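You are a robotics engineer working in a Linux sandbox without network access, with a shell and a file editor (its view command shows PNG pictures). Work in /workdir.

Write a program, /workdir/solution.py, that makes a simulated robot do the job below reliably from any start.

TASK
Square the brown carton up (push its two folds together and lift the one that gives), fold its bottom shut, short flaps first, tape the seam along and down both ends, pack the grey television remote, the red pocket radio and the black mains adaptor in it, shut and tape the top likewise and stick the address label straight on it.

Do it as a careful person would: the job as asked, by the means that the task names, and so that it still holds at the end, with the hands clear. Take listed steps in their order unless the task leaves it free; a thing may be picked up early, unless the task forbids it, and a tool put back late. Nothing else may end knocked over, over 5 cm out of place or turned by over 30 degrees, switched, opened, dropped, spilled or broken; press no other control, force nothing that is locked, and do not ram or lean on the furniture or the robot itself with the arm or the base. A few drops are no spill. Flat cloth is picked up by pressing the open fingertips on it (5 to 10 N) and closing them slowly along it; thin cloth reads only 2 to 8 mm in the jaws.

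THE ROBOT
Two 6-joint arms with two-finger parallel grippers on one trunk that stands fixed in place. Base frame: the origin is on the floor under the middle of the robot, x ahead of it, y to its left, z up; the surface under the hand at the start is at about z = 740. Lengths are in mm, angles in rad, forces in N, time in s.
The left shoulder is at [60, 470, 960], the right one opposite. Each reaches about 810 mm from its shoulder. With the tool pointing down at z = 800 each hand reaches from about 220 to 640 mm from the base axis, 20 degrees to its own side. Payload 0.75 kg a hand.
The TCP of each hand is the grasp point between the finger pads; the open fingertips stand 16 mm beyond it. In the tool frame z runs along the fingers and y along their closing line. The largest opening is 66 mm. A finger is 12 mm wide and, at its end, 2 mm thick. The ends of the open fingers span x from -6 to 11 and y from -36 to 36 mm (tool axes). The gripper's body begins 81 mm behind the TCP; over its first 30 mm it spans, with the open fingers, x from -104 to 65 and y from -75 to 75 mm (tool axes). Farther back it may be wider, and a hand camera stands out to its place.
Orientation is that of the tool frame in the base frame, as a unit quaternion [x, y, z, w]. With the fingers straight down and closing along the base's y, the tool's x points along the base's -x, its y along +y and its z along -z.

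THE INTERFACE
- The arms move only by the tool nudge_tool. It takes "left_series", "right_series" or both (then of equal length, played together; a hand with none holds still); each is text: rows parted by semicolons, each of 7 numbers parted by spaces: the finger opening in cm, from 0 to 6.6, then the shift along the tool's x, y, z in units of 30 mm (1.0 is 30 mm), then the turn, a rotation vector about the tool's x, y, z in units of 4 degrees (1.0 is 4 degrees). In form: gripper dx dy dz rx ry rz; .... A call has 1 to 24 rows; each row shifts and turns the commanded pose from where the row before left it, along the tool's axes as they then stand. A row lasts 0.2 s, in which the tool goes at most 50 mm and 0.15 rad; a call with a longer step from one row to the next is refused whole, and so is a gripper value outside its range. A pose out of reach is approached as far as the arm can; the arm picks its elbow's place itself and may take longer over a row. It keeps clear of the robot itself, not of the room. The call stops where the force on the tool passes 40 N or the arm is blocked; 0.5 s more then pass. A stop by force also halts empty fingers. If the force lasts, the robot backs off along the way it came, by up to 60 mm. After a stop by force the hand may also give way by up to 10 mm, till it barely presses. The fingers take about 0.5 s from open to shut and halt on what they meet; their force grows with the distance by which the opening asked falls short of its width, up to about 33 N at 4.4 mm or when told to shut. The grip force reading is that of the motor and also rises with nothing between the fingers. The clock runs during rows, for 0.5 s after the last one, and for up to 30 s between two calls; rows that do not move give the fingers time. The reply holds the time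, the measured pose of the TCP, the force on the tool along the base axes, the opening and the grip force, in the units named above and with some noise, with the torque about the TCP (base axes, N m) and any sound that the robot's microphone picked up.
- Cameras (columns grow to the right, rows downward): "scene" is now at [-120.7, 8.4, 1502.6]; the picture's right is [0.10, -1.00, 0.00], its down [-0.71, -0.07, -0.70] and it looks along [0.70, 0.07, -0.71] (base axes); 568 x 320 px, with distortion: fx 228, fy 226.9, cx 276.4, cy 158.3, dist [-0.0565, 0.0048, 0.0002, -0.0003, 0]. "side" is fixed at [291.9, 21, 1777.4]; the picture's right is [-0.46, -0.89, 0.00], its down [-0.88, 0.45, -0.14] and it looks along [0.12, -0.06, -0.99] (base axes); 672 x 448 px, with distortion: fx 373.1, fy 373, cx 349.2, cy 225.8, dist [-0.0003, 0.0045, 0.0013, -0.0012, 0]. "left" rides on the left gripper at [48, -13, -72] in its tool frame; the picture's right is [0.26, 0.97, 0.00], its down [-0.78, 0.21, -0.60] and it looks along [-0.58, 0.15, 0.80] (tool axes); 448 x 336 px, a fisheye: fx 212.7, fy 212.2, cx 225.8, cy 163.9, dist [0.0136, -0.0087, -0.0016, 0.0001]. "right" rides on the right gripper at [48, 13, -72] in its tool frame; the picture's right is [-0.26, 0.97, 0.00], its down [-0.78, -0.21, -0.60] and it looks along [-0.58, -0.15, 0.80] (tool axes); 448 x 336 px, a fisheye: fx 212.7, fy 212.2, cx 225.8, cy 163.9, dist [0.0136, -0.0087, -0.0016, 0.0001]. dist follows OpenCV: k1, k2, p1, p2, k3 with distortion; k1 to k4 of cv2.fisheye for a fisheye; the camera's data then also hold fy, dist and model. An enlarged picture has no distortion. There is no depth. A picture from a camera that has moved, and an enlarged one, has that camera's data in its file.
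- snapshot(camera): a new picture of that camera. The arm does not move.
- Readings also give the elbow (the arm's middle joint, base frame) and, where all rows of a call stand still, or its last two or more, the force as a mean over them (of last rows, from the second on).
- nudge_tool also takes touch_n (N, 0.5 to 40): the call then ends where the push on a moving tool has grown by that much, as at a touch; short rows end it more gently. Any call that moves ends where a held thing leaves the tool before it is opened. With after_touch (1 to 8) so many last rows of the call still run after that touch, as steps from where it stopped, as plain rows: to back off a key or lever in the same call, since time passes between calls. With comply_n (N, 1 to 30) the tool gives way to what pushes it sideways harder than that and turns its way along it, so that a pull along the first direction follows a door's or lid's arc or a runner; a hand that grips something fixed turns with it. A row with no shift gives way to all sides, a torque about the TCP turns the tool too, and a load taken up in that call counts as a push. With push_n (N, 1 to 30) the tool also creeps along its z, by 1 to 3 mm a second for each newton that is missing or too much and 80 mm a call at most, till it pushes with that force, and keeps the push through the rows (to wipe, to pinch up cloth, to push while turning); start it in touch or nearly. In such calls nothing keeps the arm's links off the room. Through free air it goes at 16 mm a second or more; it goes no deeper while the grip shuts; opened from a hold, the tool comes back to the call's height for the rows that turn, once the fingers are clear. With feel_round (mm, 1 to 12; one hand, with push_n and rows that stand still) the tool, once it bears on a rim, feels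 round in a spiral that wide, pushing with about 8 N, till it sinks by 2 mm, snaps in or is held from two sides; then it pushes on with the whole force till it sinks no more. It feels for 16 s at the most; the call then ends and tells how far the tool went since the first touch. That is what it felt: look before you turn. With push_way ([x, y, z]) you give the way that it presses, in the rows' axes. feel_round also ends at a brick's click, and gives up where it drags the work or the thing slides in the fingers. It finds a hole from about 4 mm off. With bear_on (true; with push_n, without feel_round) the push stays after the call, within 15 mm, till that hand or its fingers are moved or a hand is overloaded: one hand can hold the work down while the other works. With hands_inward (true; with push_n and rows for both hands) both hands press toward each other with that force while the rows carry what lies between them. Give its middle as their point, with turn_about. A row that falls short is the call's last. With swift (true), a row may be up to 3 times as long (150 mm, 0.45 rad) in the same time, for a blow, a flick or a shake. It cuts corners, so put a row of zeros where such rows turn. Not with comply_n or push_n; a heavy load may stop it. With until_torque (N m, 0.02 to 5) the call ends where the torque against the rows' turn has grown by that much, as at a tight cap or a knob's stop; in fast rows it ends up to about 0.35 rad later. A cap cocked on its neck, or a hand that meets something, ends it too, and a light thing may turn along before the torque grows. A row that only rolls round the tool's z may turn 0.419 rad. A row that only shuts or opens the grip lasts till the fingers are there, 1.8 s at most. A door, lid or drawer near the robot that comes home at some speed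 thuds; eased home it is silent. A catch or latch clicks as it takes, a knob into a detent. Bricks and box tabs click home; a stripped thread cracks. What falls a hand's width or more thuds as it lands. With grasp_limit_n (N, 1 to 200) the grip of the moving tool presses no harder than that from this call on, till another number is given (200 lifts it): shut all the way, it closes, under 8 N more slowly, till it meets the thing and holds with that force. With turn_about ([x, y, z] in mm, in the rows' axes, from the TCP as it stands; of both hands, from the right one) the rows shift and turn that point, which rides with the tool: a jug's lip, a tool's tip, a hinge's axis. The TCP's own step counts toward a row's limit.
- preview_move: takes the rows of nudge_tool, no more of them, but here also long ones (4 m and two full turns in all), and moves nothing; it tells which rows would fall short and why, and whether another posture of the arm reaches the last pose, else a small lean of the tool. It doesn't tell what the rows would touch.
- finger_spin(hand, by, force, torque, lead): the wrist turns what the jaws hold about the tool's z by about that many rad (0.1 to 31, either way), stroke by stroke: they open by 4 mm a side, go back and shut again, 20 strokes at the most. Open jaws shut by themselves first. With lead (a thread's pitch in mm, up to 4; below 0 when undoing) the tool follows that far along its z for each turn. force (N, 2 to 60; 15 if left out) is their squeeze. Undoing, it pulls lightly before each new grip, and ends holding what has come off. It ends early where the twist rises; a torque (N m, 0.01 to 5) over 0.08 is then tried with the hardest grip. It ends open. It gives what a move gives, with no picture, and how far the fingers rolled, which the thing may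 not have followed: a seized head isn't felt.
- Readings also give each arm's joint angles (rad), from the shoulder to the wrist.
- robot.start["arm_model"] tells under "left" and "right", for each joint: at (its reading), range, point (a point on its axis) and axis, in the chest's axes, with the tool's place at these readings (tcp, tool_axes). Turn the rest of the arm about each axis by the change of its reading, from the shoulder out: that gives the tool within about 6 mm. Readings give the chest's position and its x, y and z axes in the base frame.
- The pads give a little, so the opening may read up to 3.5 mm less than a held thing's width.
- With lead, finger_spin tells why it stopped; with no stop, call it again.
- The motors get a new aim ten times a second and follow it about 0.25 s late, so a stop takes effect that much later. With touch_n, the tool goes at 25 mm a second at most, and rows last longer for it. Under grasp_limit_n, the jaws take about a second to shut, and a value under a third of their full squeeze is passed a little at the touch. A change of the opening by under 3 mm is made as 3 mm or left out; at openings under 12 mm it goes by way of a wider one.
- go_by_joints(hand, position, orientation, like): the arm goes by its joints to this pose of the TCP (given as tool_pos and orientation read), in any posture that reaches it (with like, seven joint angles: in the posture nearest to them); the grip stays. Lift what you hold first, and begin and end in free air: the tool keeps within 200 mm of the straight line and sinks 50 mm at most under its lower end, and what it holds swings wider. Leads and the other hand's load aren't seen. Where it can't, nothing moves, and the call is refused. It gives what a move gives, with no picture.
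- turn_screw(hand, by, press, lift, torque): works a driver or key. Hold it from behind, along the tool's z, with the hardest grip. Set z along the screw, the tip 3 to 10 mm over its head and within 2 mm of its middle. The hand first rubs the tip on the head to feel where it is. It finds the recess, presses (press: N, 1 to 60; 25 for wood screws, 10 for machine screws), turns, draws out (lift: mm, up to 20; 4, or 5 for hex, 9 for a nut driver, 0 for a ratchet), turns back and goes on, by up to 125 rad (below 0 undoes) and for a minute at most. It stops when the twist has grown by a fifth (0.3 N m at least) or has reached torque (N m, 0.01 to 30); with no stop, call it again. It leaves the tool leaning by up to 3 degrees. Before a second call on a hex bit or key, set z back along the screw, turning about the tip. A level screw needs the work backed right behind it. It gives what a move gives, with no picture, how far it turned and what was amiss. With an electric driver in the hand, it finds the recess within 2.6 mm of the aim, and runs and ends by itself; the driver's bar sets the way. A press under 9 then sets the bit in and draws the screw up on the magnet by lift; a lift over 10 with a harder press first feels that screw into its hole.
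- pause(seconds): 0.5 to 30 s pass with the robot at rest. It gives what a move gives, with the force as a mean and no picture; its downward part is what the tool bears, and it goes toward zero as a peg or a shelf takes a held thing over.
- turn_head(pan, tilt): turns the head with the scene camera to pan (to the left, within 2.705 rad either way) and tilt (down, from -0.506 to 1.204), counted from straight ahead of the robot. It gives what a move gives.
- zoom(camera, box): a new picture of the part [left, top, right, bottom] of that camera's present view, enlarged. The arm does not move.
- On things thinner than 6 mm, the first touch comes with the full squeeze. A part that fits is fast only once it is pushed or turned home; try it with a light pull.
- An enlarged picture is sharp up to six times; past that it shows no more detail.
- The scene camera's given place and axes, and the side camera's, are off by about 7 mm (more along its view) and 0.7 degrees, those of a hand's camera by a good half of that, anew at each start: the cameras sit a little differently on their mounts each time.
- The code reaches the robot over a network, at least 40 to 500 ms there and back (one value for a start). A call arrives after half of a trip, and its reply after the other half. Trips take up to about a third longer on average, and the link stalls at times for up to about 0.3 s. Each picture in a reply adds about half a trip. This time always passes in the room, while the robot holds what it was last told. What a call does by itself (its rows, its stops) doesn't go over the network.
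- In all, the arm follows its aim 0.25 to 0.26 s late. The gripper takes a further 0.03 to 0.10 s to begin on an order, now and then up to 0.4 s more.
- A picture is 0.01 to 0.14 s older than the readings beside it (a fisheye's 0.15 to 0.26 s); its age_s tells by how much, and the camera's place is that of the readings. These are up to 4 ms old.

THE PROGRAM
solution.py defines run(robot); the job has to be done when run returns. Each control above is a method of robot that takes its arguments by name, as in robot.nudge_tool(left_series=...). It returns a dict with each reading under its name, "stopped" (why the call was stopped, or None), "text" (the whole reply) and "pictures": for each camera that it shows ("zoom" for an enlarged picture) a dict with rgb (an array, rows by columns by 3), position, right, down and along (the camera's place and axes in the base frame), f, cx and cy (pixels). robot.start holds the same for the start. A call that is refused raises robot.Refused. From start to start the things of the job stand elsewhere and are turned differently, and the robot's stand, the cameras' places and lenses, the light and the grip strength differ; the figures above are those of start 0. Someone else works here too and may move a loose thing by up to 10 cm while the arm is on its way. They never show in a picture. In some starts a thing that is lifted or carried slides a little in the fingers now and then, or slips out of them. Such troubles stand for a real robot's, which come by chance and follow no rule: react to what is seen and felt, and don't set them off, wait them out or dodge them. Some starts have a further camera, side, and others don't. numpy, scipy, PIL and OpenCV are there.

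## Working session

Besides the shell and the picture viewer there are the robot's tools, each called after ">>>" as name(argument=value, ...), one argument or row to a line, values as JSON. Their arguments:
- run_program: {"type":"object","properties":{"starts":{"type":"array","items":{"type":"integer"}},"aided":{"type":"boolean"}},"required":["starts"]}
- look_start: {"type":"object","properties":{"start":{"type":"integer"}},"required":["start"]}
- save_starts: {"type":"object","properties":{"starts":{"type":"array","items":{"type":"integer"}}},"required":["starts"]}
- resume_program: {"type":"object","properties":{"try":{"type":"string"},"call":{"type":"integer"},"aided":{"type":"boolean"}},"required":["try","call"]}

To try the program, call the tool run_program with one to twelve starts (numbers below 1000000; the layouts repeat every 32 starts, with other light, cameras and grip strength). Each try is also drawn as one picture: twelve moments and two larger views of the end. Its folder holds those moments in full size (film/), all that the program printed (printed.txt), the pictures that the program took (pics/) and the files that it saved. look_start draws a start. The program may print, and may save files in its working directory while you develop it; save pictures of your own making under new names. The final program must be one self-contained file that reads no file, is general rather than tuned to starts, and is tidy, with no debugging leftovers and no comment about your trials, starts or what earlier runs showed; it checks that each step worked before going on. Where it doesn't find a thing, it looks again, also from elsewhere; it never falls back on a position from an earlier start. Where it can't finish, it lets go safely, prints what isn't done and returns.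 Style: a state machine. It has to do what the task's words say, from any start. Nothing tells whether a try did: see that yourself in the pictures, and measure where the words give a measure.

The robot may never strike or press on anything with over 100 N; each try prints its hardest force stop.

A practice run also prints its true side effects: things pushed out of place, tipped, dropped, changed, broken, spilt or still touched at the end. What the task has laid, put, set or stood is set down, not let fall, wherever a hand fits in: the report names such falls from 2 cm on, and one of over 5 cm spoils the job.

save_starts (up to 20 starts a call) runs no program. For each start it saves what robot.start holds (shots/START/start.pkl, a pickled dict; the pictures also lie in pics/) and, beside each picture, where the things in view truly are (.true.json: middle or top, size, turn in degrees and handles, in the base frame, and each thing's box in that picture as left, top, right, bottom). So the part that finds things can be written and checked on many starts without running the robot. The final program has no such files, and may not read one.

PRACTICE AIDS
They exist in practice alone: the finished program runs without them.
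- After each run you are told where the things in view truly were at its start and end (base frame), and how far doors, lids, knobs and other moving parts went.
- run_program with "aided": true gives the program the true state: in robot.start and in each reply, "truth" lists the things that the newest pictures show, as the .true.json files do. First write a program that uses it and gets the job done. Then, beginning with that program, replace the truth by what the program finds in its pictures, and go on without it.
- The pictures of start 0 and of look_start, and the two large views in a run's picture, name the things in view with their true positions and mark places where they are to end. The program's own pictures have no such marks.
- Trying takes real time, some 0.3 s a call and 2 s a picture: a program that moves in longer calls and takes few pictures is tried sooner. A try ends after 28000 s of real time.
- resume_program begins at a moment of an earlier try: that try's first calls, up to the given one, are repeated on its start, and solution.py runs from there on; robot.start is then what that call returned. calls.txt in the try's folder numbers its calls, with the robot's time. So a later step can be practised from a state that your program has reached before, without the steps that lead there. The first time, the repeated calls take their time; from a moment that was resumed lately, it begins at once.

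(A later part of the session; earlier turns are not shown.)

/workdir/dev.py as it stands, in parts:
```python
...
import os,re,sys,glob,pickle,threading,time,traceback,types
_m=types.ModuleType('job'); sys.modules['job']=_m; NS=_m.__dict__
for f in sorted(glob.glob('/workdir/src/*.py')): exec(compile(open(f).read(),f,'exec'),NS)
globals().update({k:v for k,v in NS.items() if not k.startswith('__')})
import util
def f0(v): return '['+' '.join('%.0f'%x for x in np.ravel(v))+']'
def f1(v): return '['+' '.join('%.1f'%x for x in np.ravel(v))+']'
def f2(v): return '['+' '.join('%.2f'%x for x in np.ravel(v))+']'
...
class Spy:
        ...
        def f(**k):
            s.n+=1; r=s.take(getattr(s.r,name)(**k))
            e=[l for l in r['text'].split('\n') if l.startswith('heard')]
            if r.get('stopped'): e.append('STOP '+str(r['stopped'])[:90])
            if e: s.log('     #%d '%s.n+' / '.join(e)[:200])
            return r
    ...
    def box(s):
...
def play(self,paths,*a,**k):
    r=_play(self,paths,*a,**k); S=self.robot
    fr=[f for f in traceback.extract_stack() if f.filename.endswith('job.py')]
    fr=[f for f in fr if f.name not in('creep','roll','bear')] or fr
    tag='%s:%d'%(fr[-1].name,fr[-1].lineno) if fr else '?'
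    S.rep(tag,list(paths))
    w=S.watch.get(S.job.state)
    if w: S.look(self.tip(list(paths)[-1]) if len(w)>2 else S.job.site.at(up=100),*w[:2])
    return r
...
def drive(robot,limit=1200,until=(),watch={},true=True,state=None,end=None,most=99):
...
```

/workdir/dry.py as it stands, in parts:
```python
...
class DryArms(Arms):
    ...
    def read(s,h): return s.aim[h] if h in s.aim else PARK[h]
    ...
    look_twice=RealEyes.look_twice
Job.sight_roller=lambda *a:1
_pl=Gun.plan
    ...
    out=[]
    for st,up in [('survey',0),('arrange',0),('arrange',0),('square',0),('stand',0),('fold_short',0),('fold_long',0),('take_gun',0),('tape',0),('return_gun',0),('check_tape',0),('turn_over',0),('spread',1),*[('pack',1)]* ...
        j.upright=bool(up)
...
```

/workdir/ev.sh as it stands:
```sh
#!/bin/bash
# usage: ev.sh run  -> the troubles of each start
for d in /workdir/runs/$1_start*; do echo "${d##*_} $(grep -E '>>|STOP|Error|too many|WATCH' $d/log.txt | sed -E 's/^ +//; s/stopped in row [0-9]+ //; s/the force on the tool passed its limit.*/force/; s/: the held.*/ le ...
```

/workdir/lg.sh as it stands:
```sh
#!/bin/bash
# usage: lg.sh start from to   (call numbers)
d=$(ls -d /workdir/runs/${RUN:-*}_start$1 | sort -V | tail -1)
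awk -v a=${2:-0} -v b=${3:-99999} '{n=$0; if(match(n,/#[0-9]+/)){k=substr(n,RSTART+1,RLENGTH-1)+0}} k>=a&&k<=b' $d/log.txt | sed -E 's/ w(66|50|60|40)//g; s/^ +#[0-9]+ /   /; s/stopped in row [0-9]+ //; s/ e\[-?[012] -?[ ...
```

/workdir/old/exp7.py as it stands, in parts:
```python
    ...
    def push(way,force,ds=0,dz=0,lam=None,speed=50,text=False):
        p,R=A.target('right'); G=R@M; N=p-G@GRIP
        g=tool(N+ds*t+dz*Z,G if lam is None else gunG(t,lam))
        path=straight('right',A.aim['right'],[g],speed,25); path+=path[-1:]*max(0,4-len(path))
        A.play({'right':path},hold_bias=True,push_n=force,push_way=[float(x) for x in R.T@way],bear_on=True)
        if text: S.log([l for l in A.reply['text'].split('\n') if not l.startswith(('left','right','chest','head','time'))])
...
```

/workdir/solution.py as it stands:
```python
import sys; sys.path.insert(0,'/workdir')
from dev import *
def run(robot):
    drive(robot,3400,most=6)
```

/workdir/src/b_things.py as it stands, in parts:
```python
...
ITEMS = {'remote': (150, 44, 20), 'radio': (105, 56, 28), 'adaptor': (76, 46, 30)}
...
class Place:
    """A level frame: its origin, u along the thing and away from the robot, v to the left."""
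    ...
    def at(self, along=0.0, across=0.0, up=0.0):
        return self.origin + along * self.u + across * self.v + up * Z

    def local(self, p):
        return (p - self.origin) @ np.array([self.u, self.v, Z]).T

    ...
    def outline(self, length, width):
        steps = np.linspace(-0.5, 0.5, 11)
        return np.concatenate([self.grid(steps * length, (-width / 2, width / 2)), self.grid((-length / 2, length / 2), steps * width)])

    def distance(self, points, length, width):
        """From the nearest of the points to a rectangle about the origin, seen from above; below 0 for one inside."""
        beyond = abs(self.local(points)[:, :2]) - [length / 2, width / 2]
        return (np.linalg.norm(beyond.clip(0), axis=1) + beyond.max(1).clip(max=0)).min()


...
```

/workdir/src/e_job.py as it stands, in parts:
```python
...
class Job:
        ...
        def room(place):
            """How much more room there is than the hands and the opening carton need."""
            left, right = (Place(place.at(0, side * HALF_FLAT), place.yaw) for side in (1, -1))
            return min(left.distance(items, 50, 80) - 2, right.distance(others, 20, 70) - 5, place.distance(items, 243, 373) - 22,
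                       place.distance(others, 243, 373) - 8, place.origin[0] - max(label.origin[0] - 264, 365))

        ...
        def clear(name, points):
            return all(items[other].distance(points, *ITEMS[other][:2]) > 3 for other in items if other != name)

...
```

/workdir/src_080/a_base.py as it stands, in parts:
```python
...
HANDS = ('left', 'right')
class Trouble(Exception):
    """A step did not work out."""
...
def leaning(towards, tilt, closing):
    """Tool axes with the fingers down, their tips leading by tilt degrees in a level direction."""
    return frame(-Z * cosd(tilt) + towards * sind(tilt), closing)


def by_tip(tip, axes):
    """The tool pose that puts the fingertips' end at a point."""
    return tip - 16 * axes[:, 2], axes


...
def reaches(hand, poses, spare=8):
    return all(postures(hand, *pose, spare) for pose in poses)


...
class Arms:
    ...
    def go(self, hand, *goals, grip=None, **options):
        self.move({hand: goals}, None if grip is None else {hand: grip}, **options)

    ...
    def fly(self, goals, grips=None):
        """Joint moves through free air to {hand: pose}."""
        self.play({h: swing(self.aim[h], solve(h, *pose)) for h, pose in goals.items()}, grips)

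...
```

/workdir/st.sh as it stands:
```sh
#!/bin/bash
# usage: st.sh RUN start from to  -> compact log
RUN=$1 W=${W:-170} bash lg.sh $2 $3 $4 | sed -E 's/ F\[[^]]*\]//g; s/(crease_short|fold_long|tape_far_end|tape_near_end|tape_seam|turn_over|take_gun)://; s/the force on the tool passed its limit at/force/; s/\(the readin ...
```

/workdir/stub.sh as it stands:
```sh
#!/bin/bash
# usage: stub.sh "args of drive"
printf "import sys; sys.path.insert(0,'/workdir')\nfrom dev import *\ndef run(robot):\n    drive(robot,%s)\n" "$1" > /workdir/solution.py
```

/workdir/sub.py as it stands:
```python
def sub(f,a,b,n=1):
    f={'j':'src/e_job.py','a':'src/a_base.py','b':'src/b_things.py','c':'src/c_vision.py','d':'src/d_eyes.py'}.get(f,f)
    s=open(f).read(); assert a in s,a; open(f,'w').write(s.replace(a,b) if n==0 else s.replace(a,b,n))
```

```bash
cd /workdir && python3 - <<'E'
from sub import sub
sub('j','''        def clear(name, points):
            return all(items[other].distance(points, *ITEMS[other][:2]) > 3 for other in items if other != name)

''','')
sub('j','return clear(name, fingers) and reaches','return gap(items, name, fingers) > 3 and reaches')
sub('j','if clear(name, outline) and takes','if gap(items, name, outline) > 3 and takes')
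sub('j','''        raise Trouble('there is no room to take the things')
''','''        self.push_apart(items)
        raise Trouble('there was no room to take the things')

    def push_apart(self, items):
        """Pushes one of the things along its length, to where it has the most room."""
        feeder, pushes = self.eyes.seen['label'].origin[0], []
        for name, way, by, hand, tilt in itertools.product(items, (1, -1), (40, 70, 100), HANDS, (0, 20)):
            item, (length, width, _) = items[name], ITEMS[name]
            start, end, goal = (Place(item.at(way * along), item.yaw) for along in (-length / 2 - 25, by - length / 2 - 8, by))
            tips = start.at(up=150), start.at(up=10), end.at(up=10), end.at(-10 * way, 0, 150)
            poses = [by_tip(tip, leaning(item.u, tilt, item.v)) for tip in tips]
            free = gap(items, name, start.outline(24, 30)) > 5 and min(abs(self.box.local(tip)[1]) for tip in tips) > 160
            if free and 75 + length / 2 < feeder - goal.origin[0] < 365 - length / 2 and reaches(hand, poses):
                pushes.append((min(30, gap(items, name, goal.outline(length, width))) - by / 20 - tilt / 20, hand, poses))
        if pushes:
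            _, hand, poses = max(pushes, key=lambda push: push[0])
            self.arms.fly({hand: poses[0]}, {hand: 20})
            self.arms.go(hand, *poses[1:], speed=70)
''')
sub('j',"(6 if self.state == 'pack' else 3)","(12 if self.state == 'pack' else 4)")
sub('b','''class Gun:''','''def gap(items, name, points):
    """From the points to the nearest of the {name: place} things that go into the carton, but for the one named."""
    return min((place.distance(points, *ITEMS[other][:2]) for other, place in items.items() if other != name), default=np.inf)


class Gun:''')
E
sed -i "s/('fold_long',0),/('fold_long',0),('check_lid',0),/; s/('fold_long',1),/('fold_long',1),('check_lid',1),/" dry.py
python3 - <<'E'
s=open('/workdir/dry.py').read()
s=s.replace("Job.sight_roller=lambda *a:1","Job.sight_roller=lambda *a:1; NS['flap_raised']=lambda *a:0; NS['fit_open_box']=lambda v,g,*a:Place(g.origin,g.yaw,score=0)")
open('/workdir/dry.py','w').write(s)
E
DROOP=8 python3 dry.py $(seq 0 28) | grep -E '!|cannot|tilt0|no room|Error'; ./stub.sh "900,until=('fold_short',)"
```

```text
(no output)
```

>>> resume_program(
  try="080_start110",
  call=385,
  aided=true,
)

```text
start 110: the program ran to its end; ended at 812 s after 88 calls; force stops 0; side effects: none; picture: runs/081_start110/film.png
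truly, at the start (base frame, mm): grey television remote middle [407.0, 176.0, 750.0], turned -90.0 degrees; brown carton inside top [393.0, -117.0, 818.0], turned -84.0 degrees; red pocket radio middle [334.0, 85.0, 754.0], turned -76.0 degrees; black mains adaptor middle [574.0, 146.0, 755.0], turned -93.0 degrees; address label middle [610.0, -36.0, 815.0], turned -98.0 degrees; brown carton back bottom flap middle [364.0, -270.0, 751.0], turned to 0.0 degrees (shut 90.0, open 0.0); brown carton front bottom flap middle [349.0, -121.0, 742.0], turned to 0.0 degrees (shut 90.0, open 0.0); brown carton left bottom flap middle [350.0, -86.0, 748.0], turned to 0.0 degrees (shut 90.0, open 0.0); brown carton back wall middle [448.0, -262.0, 751.0], turned to 178.0 degrees (shut 90.0, open 0.0); brown carton left wall middle [429.0, -78.0, 748.0], turned to 2.0 degrees (shut 90.0, open 0.0); brown carton right bottom flap middle [372.0, -305.0, 744.0], turned to -0.0 degrees (shut 90.0, open 0.0); brown carton right wall middle [451.0, -297.0, 744.0], turned to 2.0 degrees (shut 90.0, open 0.0); brown carton back top flap middle [531.0, -254.0, 751.0], turned to 0.0 degrees (shut 90.0, open 0.0); brown carton front top flap middle [516.0, -104.0, 742.0], turned to 0.0 degrees (shut 90.0, open 0.0); brown carton left top flap middle [509.0, -70.0, 748.0], turned to 0.0 degrees (shut 90.0, open 0.0); red tape gun middle [454.0, -435.0, 769.0], turned 6.0 degrees
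truly, at the end (base frame, mm): brown carton middle [376.0, -102.0, 787.0], turned -11.0 degrees; grey television remote middle [371.0, -143.0, 757.0], turned -99.0 degrees; brown carton inside top [361.0, -177.0, 748.0], turned -11.0 degrees; red pocket radio middle [357.0, -188.0, 791.0], turned 169.0 degrees; black mains adaptor middle [354.0, -203.0, 762.0], turned -102.0 degrees; address label middle [610.0, -36.0, 815.0], turned -98.0 degrees; brown carton back top flap middle [342.0, -270.0, 867.0], turned to -27.9 degrees (shut 90.0, open 0.0); red tape gun middle [467.0, -429.0, 769.0], turned 5.0 degrees; brown carton back wall middle [345.0, -252.0, 787.0], turned to 89.9 degrees (shut 90.0, open 0.0); brown carton right top flap middle [470.0, -199.0, 867.0], turned to 0.0 degrees (shut 90.0, open 0.0); mug middle [120.0, -810.0, 847.0], turned 110.0 degrees; brown carton left top flap middle [251.0, -155.0, 867.0], turned to -0.0 degrees (shut 90.0, open 0.0)
truly, parts that move: brown carton back bottom flap turns from 90 (shut) to 0 (open) degrees: 0 at the start, -7.4 to 90.5 on the way, 90.2 at the end; brown carton front bottom flap turns from 90 (shut) to 0 (open) degrees: 0 at the start, 0 to 90.5 on the way, 90.3 at the end; brown carton left bottom flap turns from 90 (shut) to 0 (open) degrees: 0 at the start, 0 to 152.9 on the way, 90 at the end; brown carton back wall turns from 90 (shut) to 0 (open) degrees: 178 at the start, 45 to 178 on the way, 89.9 at the end; brown carton left wall turns from 90 (shut) to 0 (open) degrees: 2 at the start, 2 to 135 on the way, 90.1 at the end; brown carton right bottom flap turns from 90 (shut) to 0 (open) degrees: -0 at the start, -0 to 151.2 on the way, 90 at the end; brown carton right wall turns from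 90 (shut) to 0 (open) degrees: 2 at the start, 2 to 135 on the way, 90.1 at the end; brown carton back top flap turns from 90 (shut) to 0 (open) degrees: 0 at the start, -54.5 to 1.4 on the way, -27.9 at the end
```

```bash
cd /workdir; W=200 ./st.sh 081 110 385 420 | grep -v 'find_box:237' | sed -E 's/ sq9[0-9]//; s/ \|\| in\[[^]]*\] y-?[0-9]+( bt-[0-9]+)?( ft-[0-9]+)?$//' | cut -c1-150; ./ev.sh 081
```

```text
   see open carton (1) [363 -181] y-12 s0.58 [25 3 -14 -29] err[-1 2] -1.1
   see radio (1) [335 90] y15 s0.83 err[1 3] -1.1
   see adaptor (1) [369 38] y-169 s0.84 err[-0 2] -0.9
#389 push_apart:653 |L[308 28 889] w20 || in[361 -177 748] y-11 bt-28 ft-13 rem[370 -145 757] y-9 rad[331 93 754] y16 ada[366 42 755] y12
#391 push_apart:654 |L[411 48 886] e[-0 1 -4] w20 || in[361 -177 748] y-11 bt-28 ft-13 ada[460 58 755] y11
   >> pack: there was no room to take the things
#392 withdraw:72 |L[411 47 889] w34
#393 rise:81 |L[393 68 1017] e[0 -2 -4] w34
#394 let_go:59 |L[329 402 1054]
#395 let_go:59 |R[328 -538 1052] e[-1 0 -3]
== pack call 395 t 697
   see open carton (1) [362 -180] y-12 s0.60 [22 3 -13 -29] err[-2 3] -0.8
   see radio (1) [334 89] y15 s0.87 err[0 2] -1.1
   see adaptor (3) [463 54] y9 s0.88 err[-0 2] -1.7
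#401 pick:669 |L[458 57 879] e[-4 3 -1]
#402 pick:670 |L[461 54 860]
#403 pick:671 |L[461 54 859]
   see adaptor (1) [462 54] y10 s0.94 err[-1 2] -0.6
#405 pick:672 |L[461 54 783]
#406 pick:673 |L[461 53 783]
#407 pick:673 |L[462 56 782] e[0 2 -3]
#408 pick:674 |L[464 56 753] e[2 2 6]
#409 pick:677 |L[464 55 752] e[2 1 5] w45 || in[361 -177 748] y-11 ft-13 ada[460 59 755] y11
#410 pick:689 |L[461 58 778] e[-1 3 -7] w45 || in[361 -177 748] y-11 ft-13 ada[457 61 781] y11
#411 shift_item:704 |L[363 21 776] e[-3 3 -9] w45 || in[361 -177 748] y-11 ft-13 ada[359 24 780] y0
#412 shift_item:706 |L[364 15 757] e[-1 -3 5] w45 || in[361 -177 748] y-11 ft-13 ada[360 19 759] y0
#413 shift_item:708 |L[364 15 757] e[-1 -3 5] || in[361 -177 748] y-11 ft-13 ada[359 20 755] y0
#414 shift_item:709 |L[362 19 877] e[-3 1 -3]
#415 shift_item:710 |L[327 398 1055] e[-2 -3 -0]
== pack call 415 t 722
   see open carton (1) [363 -181] y-12 s0.63 [22 1 -14 -26] err[-1 2] -0.7
   see radio (1) [335 90] y15 s0.87 err[1 3] -0.7
   see adaptor (1) [364 16] y0 s0.89 err[2 2] 0.0
#419 pick:669 |R[354 -29 944] e[0 4 -1]
#420 pick:670 |R[363 16 859]
start110 #391 pack: there was no room to take the things|#436 stowed adaptor [ -0. -25.   0.] -1 0.82|#471 stowed radio [  1. -13.  30.] -91 0.78| END fold_short call 473 t 812
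```

```bash
cd /workdir && cat > build.py <<'E'
"""Concatenates src/*.py into solution.py. With an argument, a logger is appended."""
import glob,sys
text=''.join(open(f).read() for f in sorted(glob.glob('/workdir/src/*.py')))
if len(sys.argv)>1:
    first=text[:text.index(open('/workdir/src/e_job.py').read()[:200])].count('\n'); last=text.count('\n')
    dev=open('/workdir/dev.py').read()
    dev=dev[dev.index('def f0'):]
    dev=dev.replace("if f.filename.endswith('job.py')]","if f.filename==play.__code__.co_filename and %d<f.lineno<=%d]"%(first,last)).replace("fr[-1].lineno) if fr","fr[-1].lineno-%d) if fr"%first)
    text+='\nimport os,re,sys,glob,pickle,threading,time,traceback,types,builtins\nNS=globals()\n'+dev+'''
_m=types.ModuleType('job'); sys.modules['job']=_m
for _c in Place,View,Views: _c.__module__='job'; setattr(_m,_c.__name__,_c)
def run(robot):
    drive(robot,%s)
'''%sys.argv[1]
open('/workdir/solution.py','w').write(text)
E
python3 build.py "3400,most=14" && python3 -c "
import importlib.util as u
s=u.spec_from_file_location('x','solution.py'); m=u.module_from_spec(s); s.loader.exec_module(m); print(m.run, m.pickle.loads(m.pickle.dumps(m.Place([1,2,3],4))).yaw)"; cp -r src src_082
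```

```text
<function run at 0x7f5e91f52d40> 4
```

>>> run_program(
  starts=[128,129,131,134,135,136,137,139,141,146,148,151],
)

```text
start 128: the program crashed; ended at 0 s after 0 calls; force stops 0; side effects: none; picture: runs/082_start128/film.png
truly, at the start (base frame, mm): brown carton middle [375.0, -80.0, 742.0], turned -90.0 degrees; grey television remote middle [340.0, 175.0, 750.0], turned -90.0 degrees; brown carton inside top [335.0, -80.0, 818.0], turned -90.0 degrees; red pocket radio middle [320.0, 92.0, 754.0], turned -90.0 degrees; black mains adaptor middle [495.0, 130.0, 755.0], turned -90.0 degrees; address label middle [579.0, -50.0, 815.0], turned -90.0 degrees; brown carton left bottom flap middle [295.0, -45.0, 748.0], turned to 0.0 degrees (shut 90.0, open 0.0); brown carton front bottom flap middle [291.0, -80.0, 742.0], turned to 0.0 degrees (shut 90.0, open 0.0); brown carton left wall middle [375.0, -45.0, 748.0], turned to 2.0 degrees (shut 90.0, open 0.0); brown carton left top flap middle [455.0, -45.0, 748.0], turned to 0.0 degrees (shut 90.0, open 0.0); brown carton back bottom flap middle [291.0, -230.0, 751.0], turned to 0.0 degrees (shut 90.0, open 0.0); brown carton back wall middle [375.0, -230.0, 751.0], turned to 178.0 degrees (shut 90.0, open 0.0); brown carton right bottom flap middle [295.0, -265.0, 744.0], turned to -0.0 degrees (shut 90.0, open 0.0); brown carton front top flap middle [459.0, -80.0, 742.0], turned to 0.0 degrees (shut 90.0, open 0.0); red t-shirt middle [691.0, 139.0, 772.0], its own corners (two of the hem, then the upper outer ends) [[687.0, 218.0, 741.0], [695.0, 146.0, 741.0], [593.0, 90.0, 741.0], [768.0, 194.0, 741.0]], the middle of its top edge [669.0, 55.0, 745.0], 20%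 lying open; brown carton back top flap middle [459.0, -230.0, 751.0], turned to 0.0 degrees (shut 90.0, open 0.0)
truly, at the end (base frame, mm): brown carton middle [375.0, -80.0, 742.0], turned -90.0 degrees; grey television remote middle [340.0, 175.0, 750.0], turned -90.0 degrees; brown carton inside top [335.0, -80.0, 818.0], turned -90.0 degrees; red pocket radio middle [320.0, 92.0, 754.0], turned -90.0 degrees; black mains adaptor middle [495.0, 130.0, 755.0], turned -90.0 degrees; address label middle [579.0, -50.0, 815.0], turned -90.0 degrees; brown carton left bottom flap middle [295.0, -45.0, 748.0], turned to 0.0 degrees (shut 90.0, open 0.0); brown carton front bottom flap middle [291.0, -80.0, 742.0], turned to 0.0 degrees (shut 90.0, open 0.0); brown carton left wall middle [375.0, -45.0, 748.0], turned to 2.0 degrees (shut 90.0, open 0.0); brown carton left top flap middle [455.0, -45.0, 748.0], turned to 0.0 degrees (shut 90.0, open 0.0); brown carton back bottom flap middle [291.0, -230.0, 751.0], turned to 0.0 degrees (shut 90.0, open 0.0); brown carton back wall middle [375.0, -230.0, 751.0], turned to 178.0 degrees (shut 90.0, open 0.0); brown carton right bottom flap middle [295.0, -265.0, 744.0], turned to -0.0 degrees (shut 90.0, open 0.0); brown carton front top flap middle [459.0, -80.0, 742.0], turned to 0.0 degrees (shut 90.0, open 0.0); red t-shirt middle [691.0, 139.0, 772.0], its own corners (two of the hem, then the upper outer ends) [[687.0, 218.0, 741.0], [695.0, 146.0, 741.0], [593.0, 90.0, 741.0], [768.0, 194.0, 741.0]], the middle of its top edge [669.0, 55.0, 745.0], 20% lying open; brown carton back top flap middle [459.0, -230.0, 751.0], turned to 0.0 degrees (shut 90.0, open 0.0)
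truly, parts that move: brown carton left bottom flap turns from 90 (shut) to 0 (open) degrees: 0 at the start, 0 to 0 on the way, 0 at the end; brown carton front bottom flap turns from 90 (shut) to 0 (open) degrees: 0 at the start, 0 to 0 on the way, 0 at the end; brown carton left wall turns from 90 (shut) to 0 (open) degrees: 2 at the start, 2 to 2 on the way, 2 at the end; brown carton left top flap turns from 90 (shut) to 0 (open) degrees: 0 at the start, 0 to 0 on the way, 0 at the end; brown carton back bottom flap turns from 90 (shut) to 0 (open) degrees: 0 at the start, 0 to 0 on the way, 0 at the end; brown carton back wall turns from 90 (shut) to 0 (open) degrees: 178 at the start, 178 to 178 on the way, 178 at the end; brown carton right bottom flap turns from 90 (shut) to 0 (open) degrees: -0 at the start, -0 to -0 on the way, -0 at the end; brown carton front top flap turns from 90 (shut) to 0 (open) degrees: 0 at the start, 0 to 0 on the way, 0 at the end
Traceback (most recent call last):
  File "solution.py", line 1916, in drive
    S.dump(); S.log('== %s call %d t %.0f'%(j.state,S.n,S.t))
              ~~~~~^^^^^^^^^^^^^^^^^^^^^^^^^^^^^^^^^^^^^^^^^^
  File "solution.py", line 1774, in log
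    def log(s,*a): print(*a,file=s.out,flush=True)
                   ~~~~~^^^^^^^^^^^^^^^^^^^^^^^^^^
TypeError: drive.<locals>.<lambda>() got an unexpected keyword argument 'file'

During handling of the above exception, another exception occurred:

Traceback (most recent call last):
  File "solution.py", line 1927, in run
    drive(robot,3400,most=14)
    ~~~~~^^^^^^^^^^^^^^^^^^^^
  File "solution.py", line 1921, in drive
    except Exception: S.log(''.join(l for l in traceback.format_exc().split('\n') if 'e_job' in l or not l.startswith(' '))[-500:])
                      ~~~~~^^^^^^^^^^^^^^^^^^^^^^^^^^^^^^^^^^^^^^^^^^^^^^^^^^^^^^^^^^^^^^^^^^^^^^^^^^^^^^^^^^^^^^^^^^^^^^^^^^^^^^^^
  File "solution.py", line 1774, in log
    def log(s,*a): print(*a,file=s.out,flush=True)
                   ~~~~~^^^^^^^^^^^^^^^^^^^^^^^^^^
TypeError: drive.<locals>.<lambda>() got an unexpected keyword argument 'file'

start 129: the program crashed; ended at 0 s after 0 calls; force stops 0; side effects: none; picture: runs/082_start129/film.png
truly, at the start (base frame, mm): grey television remote middle [407.0, 142.0, 750.0], turned 93.0 degrees; brown carton inside top [437.0, -201.0, 818.0], turned -92.0 degrees; red pocket radio middle [424.0, 43.0, 754.0], turned -76.0 degrees; black mains adaptor middle [537.0, 67.0, 755.0], turned -88.0 degrees; address label middle [653.0, -79.0, 815.0], turned -97.0 degrees; brown carton back bottom flap middle [388.0, -349.0, 751.0], turned to 0.0 degrees (shut 90.0, open 0.0); brown carton back wall middle [472.0, -352.0, 751.0], turned to 178.0 degrees (shut 90.0, open 0.0); brown carton right bottom flap middle [391.0, -384.0, 744.0], turned to -0.0 degrees (shut 90.0, open 0.0); brown carton right wall middle [471.0, -387.0, 744.0],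 turned to 2.0 degrees (shut 90.0, open 0.0); brown carton front bottom flap middle [393.0, -199.0, 742.0], turned to 0.0 degrees (shut 90.0, open 0.0); brown carton left bottom flap middle [398.0, -164.0, 748.0], turned to 0.0 degrees (shut 90.0, open 0.0); brown carton back top flap middle [556.0, -354.0, 751.0], turned to 0.0 degrees (shut 90.0, open 0.0); brown carton left wall middle [478.0, -167.0, 748.0], turned to 2.0 degrees (shut 90.0, open 0.0); white spinner cap middle [595.0, -264.0, 1378.0], turned -90.0 degrees; yellow run capacitor middle [595.0, -336.0, 1380.0], turned -90.0 degrees; brown carton front top flap middle [560.0, -204.0, 742.0], turned to 0.0 degrees (shut 90.0, open 0.0)
truly, at the end (base frame, mm): grey television remote middle [407.0, 142.0, 750.0], turned 93.0 degrees; brown carton inside top [437.0, -201.0, 818.0], turned -92.0 degrees; red pocket radio middle [424.0, 43.0, 754.0], turned -76.0 degrees; black mains adaptor middle [537.0, 67.0, 755.0], turned -88.0 degrees; address label middle [653.0, -79.0, 815.0], turned -97.0 degrees; brown carton back bottom flap middle [388.0, -349.0, 751.0], turned to 0.0 degrees (shut 90.0, open 0.0); brown carton back wall middle [472.0, -352.0, 751.0], turned to 178.0 degrees (shut 90.0, open 0.0); brown carton right bottom flap middle [391.0, -384.0, 744.0], turned to -0.0 degrees (shut 90.0, open 0.0); brown carton right wall middle [471.0, -387.0, 744.0], turned to 2.0 degrees (shut 90.0, open 0.0); brown carton front bottom flap middle [393.0, -199.0, 742.0], turned to 0.0 degrees (shut 90.0, open 0.0); brown carton left bottom flap middle [398.0, -164.0, 748.0], turned to 0.0 degrees (shut 90.0, open 0.0); brown carton back top flap middle [556.0, -354.0, 751.0], turned to 0.0 degrees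 (shut 90.0, open 0.0); brown carton left wall middle [478.0, -167.0, 748.0], turned to 2.0 degrees (shut 90.0, open 0.0); white spinner cap middle [595.0, -264.0, 1378.0], turned -90.0 degrees; yellow run capacitor middle [595.0, -336.0, 1380.0], turned -90.0 degrees; brown carton front top flap middle [560.0, -204.0, 742.0], turned to 0.0 degrees (shut 90.0, open 0.0)
truly, parts that move: brown carton back bottom flap turns from 90 (shut) to 0 (open) degrees: 0 at the start, 0 to 0 on the way, 0 at the end; brown carton back wall turns from 90 (shut) to 0 (open) degrees: 178 at the start, 178 to 178 on the way, 178 at the end; brown carton right bottom flap turns from 90 (shut) to 0 (open) degrees: -0 at the start, -0 to -0 on the way, -0 at the end; brown carton right wall turns from 90 (shut) to 0 (open) degrees: 2 at the start, 2 to 2 on the way, 2 at the end; brown carton front bottom flap turns from 90 (shut) to 0 (open) degrees: 0 at the start, 0 to 0 on the way, 0 at the end; brown carton left bottom flap turns from 90 (shut) to 0 (open) degrees: 0 at the start, 0 to 0 on the way, 0 at the end; brown carton back top flap turns from 90 (shut) to 0 (open) degrees: 0 at the start, 0 to 0 on the way, 0 at the end; brown carton left wall turns from 90 (shut) to 0 (open) degrees: 2 at the start, 2 to 2 on the way, 2 at the end
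Traceback (most recent call last):
  File "solution.py", line 1916, in drive
    S.dump(); S.log('== %s call %d t %.0f'%(j.state,S.n,S.t))
              ~~~~~^^^^^^^^^^^^^^^^^^^^^^^^^^^^^^^^^^^^^^^^^^
  File "solution.py", line 1774, in log
    def log(s,*a): print(*a,file=s.out,flush=True)
                   ~~~~~^^^^^^^^^^^^^^^^^^^^^^^^^^
TypeError: drive.<locals>.<lambda>() got an unexpected keyword argument 'file'

During handling of the above exception, another exception occurred:

Traceback (most recent call last):
  File "solution.py", line 1927, in run
    drive(robot,3400,most=14)
    ~~~~~^^^^^^^^^^^^^^^^^^^^
  File "solution.py", line 1921, in drive
    except Exception: S.log(''.join(l for l in traceback.format_exc().split('\n') if 'e_job' in l or not l.startswith(' '))[-500:])
                      ~~~~~^^^^^^^^^^^^^^^^^^^^^^^^^^^^^^^^^^^^^^^^^^^^^^^^^^^^^^^^^^^^^^^^^^^^^^^^^^^^^^^^^^^^^^^^^^^^^^^^^^^^^^^^
  File "solution.py", line 1774, in log
    def log(s,*a): print(*a,file=s.out,flush=True)
                   ~~~~~^^^^^^^^^^^^^^^^^^^^^^^^^^
TypeError: drive.<locals>.<lambda>() got an unexpected keyword argument 'file'

start 131: the program crashed; ended at 0 s after 0 calls; force stops 0; side effects: none; picture: runs/082_start131/film.png
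truly, at the start (base frame, mm): brown carton middle [473.0, -105.0, 742.0], turned -103.0 degrees; grey television remote middle [417.0, 143.0, 750.0], turned -85.0 degrees; brown carton inside top [435.0, -96.0, 818.0], turned -103.0 degrees; red pocket radio middle [316.0, 44.0, 754.0], turned -55.0 degrees; black mains adaptor middle [553.0, 102.0, 755.0], turned -99.0 degrees; address label middle [649.0, -82.0, 815.0], turned -97.0 degrees; brown carton back bottom flap middle [357.0, -232.0, 751.0], turned to 0.0 degrees (shut 90.0, open 0.0); brown carton front bottom flap middle [392.0, -86.0, 742.0], turned to 0.0 degrees (shut 90.0, open 0.0); brown carton left bottom flap middle [403.0, -52.0, 748.0], turned to 0.0 degrees (shut 90.0, open 0.0); brown carton right bottom flap middle [353.0, -267.0, 744.0], turned to -0.0 degrees (shut 90.0, open 0.0); brown carton back wall middle [439.0, -251.0, 751.0], turned to 178.0 degrees (shut 90.0, open 0.0); brown carton left wall middle [481.0, -71.0, 748.0], turned to 2.0 degrees (shut 90.0, open 0.0); brown carton back top flap middle [521.0, -270.0, 751.0], turned to 0.0 degrees (shut 90.0, open 0.0); brown carton front top flap middle [555.0, -124.0, 742.0], turned to 0.0 degrees (shut 90.0, open 0.0); brown carton left top flap middle [559.0, -89.0, 748.0], turned to 0.0 degrees (shut 90.0, open 0.0)
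truly, at the end (base frame, mm): brown carton middle [473.0, -105.0, 742.0], turned -103.0 degrees; grey television remote middle [417.0, 143.0, 750.0], turned -85.0 degrees; brown carton inside top [435.0, -96.0, 818.0], turned -103.0 degrees; red pocket radio middle [316.0, 44.0, 754.0], turned -55.0 degrees; black mains adaptor middle [553.0, 102.0, 755.0], turned -99.0 degrees; address label middle [649.0, -82.0, 815.0], turned -97.0 degrees; brown carton back bottom flap middle [357.0, -232.0, 751.0], turned to 0.0 degrees (shut 90.0, open 0.0); brown carton front bottom flap middle [392.0, -86.0, 742.0], turned to 0.0 degrees (shut 90.0, open 0.0); brown carton left bottom flap middle [403.0, -52.0, 748.0], turned to 0.0 degrees (shut 90.0, open 0.0); brown carton right bottom flap middle [353.0, -267.0, 744.0], turned to -0.0 degrees (shut 90.0, open 0.0); brown carton back wall middle [439.0, -251.0, 751.0], turned to 178.0 degrees (shut 90.0, open 0.0); brown carton left wall middle [481.0, -71.0, 748.0], turned to 2.0 degrees (shut 90.0, open 0.0); brown carton back top flap middle [521.0, -270.0, 751.0], turned to 0.0 degrees (shut 90.0, open 0.0); brown carton front top flap middle [555.0, -124.0, 742.0], turned to 0.0 degrees (shut 90.0, open 0.0); brown carton left top flap middle [559.0, -89.0, 748.0], turned to 0.0 degrees (shut 90.0, open 0.0)
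truly, parts that move: brown carton back bottom flap turns from 90 (shut) to 0 (open) degrees: 0 at the start, 0 to 0 on the way, 0 at the end; brown carton front bottom flap turns from 90 (shut) to 0 (open) degrees: 0 at the start, 0 to 0 on the way, 0 at the end; brown carton left bottom flap turns from 90 (shut) to 0 (open) degrees: 0 at the start, 0 to 0 on the way, 0 at the end; brown carton right bottom flap turns from 90 (shut) to 0 (open) degrees: -0 at the start, -0 to -0 on the way, -0 at the end; brown carton back wall turns from 90 (shut) to 0 (open) degrees: 178 at the start, 178 to 178 on the way, 178 at the end; brown carton left wall turns from 90 (shut) to 0 (open) degrees: 2 at the start, 2 to 2 on the way, 2 at the end; brown carton back top flap turns from 90 (shut) to 0 (open) degrees: 0 at the start, 0 to 0 on the way, 0 at the end; brown carton front top flap turns from 90 (shut) to 0 (open) degrees: 0 at the start, 0 to 0 on the way, 0 at the end
Traceback (most recent call last):
  File "solution.py", line 1916, in drive
    S.dump(); S.log('== %s call %d t %.0f'%(j.state,S.n,S.t))
              ~~~~~^^^^^^^^^^^^^^^^^^^^^^^^^^^^^^^^^^^^^^^^^^
  File "solution.py", line 1774, in log
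    def log(s,*a): print(*a,file=s.out,flush=True)
                   ~~~~~^^^^^^^^^^^^^^^^^^^^^^^^^^
TypeError: drive.<locals>.<lambda>() got an unexpected keyword argument 'file'

During handling of the above exception, another exception occurred:

Traceback (most recent call last):
  File "solution.py", line 1927, in run
    drive(robot,3400,most=14)
    ~~~~~^^^^^^^^^^^^^^^^^^^^
  File "solution.py", line 1921, in drive
    except Exception: S.log(''.join(l for l in traceback.format_exc().split('\n') if 'e_job' in l or not l.startswith(' '))[-500:])
                      ~~~~~^^^^^^^^^^^^^^^^^^^^^^^^^^^^^^^^^^^^^^^^^^^^^^^^^^^^^^^^^^^^^^^^^^^^^^^^^^^^^^^^^^^^^^^^^^^^^^^^^^^^^^^^
  File "solution.py", line 1774, in log
    def log(s,*a): print(*a,file=s.out,flush=True)
                   ~~~~~^^^^^^^^^^^^^^^^^^^^^^^^^^
TypeError: drive.<locals>.<lambda>() got an unexpected keyword argument 'file'

start 134: the program crashed; ended at 0 s after 0 calls; force stops 0; side effects: none; picture: runs/082_start134/film.png
truly, at the start (base frame, mm): grey television remote middle [426.0, 89.0, 750.0], turned 80.0 degrees; brown carton inside top [483.0, -220.0, 818.0], turned -89.0 degrees; red pocket radio middle [387.0, -11.0, 754.0], turned -62.0 degrees; black mains adaptor middle [614.0, 48.0, 755.0], turned -89.0 degrees; address label middle [680.0, -143.0, 815.0], turned -76.0 degrees; brown carton back bottom flap middle [442.0, -371.0, 751.0], turned to 0.0 degrees (shut 90.0, open 0.0); brown carton back wall middle [526.0, -369.0, 751.0], turned to 178.0 degrees (shut 90.0, open 0.0); brown carton right bottom flap middle [447.0, -406.0, 744.0], turned to -0.0 degrees (shut 90.0, open 0.0); brown carton front bottom flap middle [439.0, -221.0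, 742.0], turned to 0.0 degrees (shut 90.0, open 0.0); brown carton right wall middle [527.0, -405.0, 744.0], turned to 2.0 degrees (shut 90.0, open 0.0); brown carton left bottom flap middle [442.0, -186.0, 748.0], turned to 0.0 degrees (shut 90.0, open 0.0); brown carton left wall middle [522.0, -184.0, 748.0], turned to 2.0 degrees (shut 90.0, open 0.0); brown carton back top flap middle [610.0, -368.0, 751.0], turned to 0.0 degrees (shut 90.0, open 0.0); brown carton front top flap middle [606.0, -218.0, 742.0], turned to 0.0 degrees (shut 90.0, open 0.0); brown carton left top flap middle [602.0, -183.0, 748.0], turned to 0.0 degrees (shut 90.0, open 0.0); red tape gun middle [504.0, -575.0, 769.0], turned 9.0 degrees
truly, at the end (base frame, mm): grey television remote middle [426.0, 89.0, 750.0], turned 80.0 degrees; brown carton inside top [483.0, -220.0, 818.0], turned -89.0 degrees; red pocket radio middle [387.0, -11.0, 754.0], turned -62.0 degrees; black mains adaptor middle [614.0, 48.0, 755.0], turned -89.0 degrees; address label middle [680.0, -143.0, 815.0], turned -76.0 degrees; brown carton back bottom flap middle [442.0, -371.0, 751.0], turned to 0.0 degrees (shut 90.0, open 0.0); brown carton back wall middle [526.0, -369.0, 751.0], turned to 178.0 degrees (shut 90.0, open 0.0); brown carton right bottom flap middle [447.0, -406.0, 744.0], turned to -0.0 degrees (shut 90.0, open 0.0); brown carton front bottom flap middle [439.0, -221.0, 742.0], turned to 0.0 degrees (shut 90.0, open 0.0); brown carton right wall middle [527.0, -405.0, 744.0], turned to 2.0 degrees (shut 90.0, open 0.0); brown carton left bottom flap middle [442.0, -186.0, 748.0], turned to 0.0 degrees (shut 90.0, open 0.0); brown carton left wall middle [522.0, -184.0, 748.0],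 turned to 2.0 degrees (shut 90.0, open 0.0); brown carton back top flap middle [610.0, -368.0, 751.0], turned to 0.0 degrees (shut 90.0, open 0.0); brown carton front top flap middle [606.0, -218.0, 742.0], turned to 0.0 degrees (shut 90.0, open 0.0); brown carton left top flap middle [602.0, -183.0, 748.0], turned to 0.0 degrees (shut 90.0, open 0.0); red tape gun middle [504.0, -575.0, 769.0], turned 9.0 degrees
truly, parts that move: brown carton back bottom flap turns from 90 (shut) to 0 (open) degrees: 0 at the start, 0 to 0 on the way, 0 at the end; brown carton back wall turns from 90 (shut) to 0 (open) degrees: 178 at the start, 178 to 178 on the way, 178 at the end; brown carton right bottom flap turns from 90 (shut) to 0 (open) degrees: -0 at the start, -0 to -0 on the way, -0 at the end; brown carton front bottom flap turns from 90 (shut) to 0 (open) degrees: 0 at the start, 0 to 0 on the way, 0 at the end; brown carton right wall turns from 90 (shut) to 0 (open) degrees: 2 at the start, 2 to 2 on the way, 2 at the end; brown carton left bottom flap turns from 90 (shut) to 0 (open) degrees: 0 at the start, 0 to 0 on the way, 0 at the end; brown carton left wall turns from 90 (shut) to 0 (open) degrees: 2 at the start, 2 to 2 on the way, 2 at the end; brown carton back top flap turns from 90 (shut) to 0 (open) degrees: 0 at the start, 0 to 0 on the way, 0 at the end
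Traceback (most recent call last):
  File "solution.py", line 1916, in drive
    S.dump(); S.log('== %s call %d t %.0f'%(j.state,S.n,S.t))
              ~~~~~^^^^^^^^^^^^^^^^^^^^^^^^^^^^^^^^^^^^^^^^^^
  File "solution.py", line 1774, in log
    def log(s,*a): print(*a,file=s.out,flush=True)
                   ~~~~~^^^^^^^^^^^^^^^^^^^^^^^^^^
TypeError: drive.<locals>.<lambda>() got an unexpected keyword argument 'file'

During handling of the above exception, another exception occurred:

Traceback (most recent call last):
  File "solution.py", line 1927, in run
    drive(robot,3400,most=14)
    ~~~~~^^^^^^^^^^^^^^^^^^^^
  File "solution.py", line 1921, in drive
    except Exception: S.log(''.join(l for l in traceback.format_exc().split('\n') if 'e_job' in l or not l.startswith(' '))[-500:])
                      ~~~~~^^^^^^^^^^^^^^^^^^^^^^^^^^^^^^^^^^^^^^^^^^^^^^^^^^^^^^^^^^^^^^^^^^^^^^^^^^^^^^^^^^^^^^^^^^^^^^^^^^^^^^^^
  File "solution.py", line 1774, in log
    def log(s,*a): print(*a,file=s.out,flush=True)
                   ~~~~~^^^^^^^^^^^^^^^^^^^^^^^^^^
TypeError: drive.<locals>.<lambda>() got an unexpected keyword argument 'file'

start 135: the program crashed; ended at 0 s after 0 calls; force stops 0; side effects: none; picture: runs/082_start135/film.png
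truly, at the start (base frame, mm): brown carton middle [433.0, -87.0, 742.0], turned -79.0 degrees; grey television remote middle [381.0, 180.0, 750.0], turned 84.0 degrees; brown carton inside top [394.0, -94.0, 818.0], turned -79.0 degrees; red pocket radio middle [326.0, 81.0, 754.0], turned -87.0 degrees; black mains adaptor middle [565.0, 110.0, 755.0], turned -96.0 degrees; address label middle [613.0, -33.0, 815.0], turned -100.0 degrees; brown carton left bottom flap middle [348.0, -67.0, 748.0], turned to 0.0 degrees (shut 90.0, open 0.0); brown carton front bottom flap middle [351.0, -102.0, 742.0], turned to 0.0 degrees (shut 90.0, open 0.0); brown carton back bottom flap middle [378.0, -250.0, 751.0], turned to 0.0 degrees (shut 90.0, open 0.0); brown carton left wall middle [427.0, -52.0, 748.0], turned to 2.0 degrees (shut 90.0, open 0.0); brown carton back wall middle [461.0, -234.0, 751.0], turned to 178.0 degrees (shut 90.0, open 0.0); brown carton left top flap middle [505.0, -38.0, 748.0], turned to 0.0 degrees (shut 90.0, open 0.0); brown carton front top flap middle [516.0, -71.0, 742.0], turned to 0.0 degrees (shut 90.0, open 0.0); brown carton back top flap middle [543.0, -219.0, 751.0], turned to 0.0 degrees (shut 90.0, open 0.0); red tape gun middle [452.0, -412.0, 769.0], turned 11.0 degrees; white spinner cap middle [595.0, -214.0, 1378.0], turned -90.0 degrees
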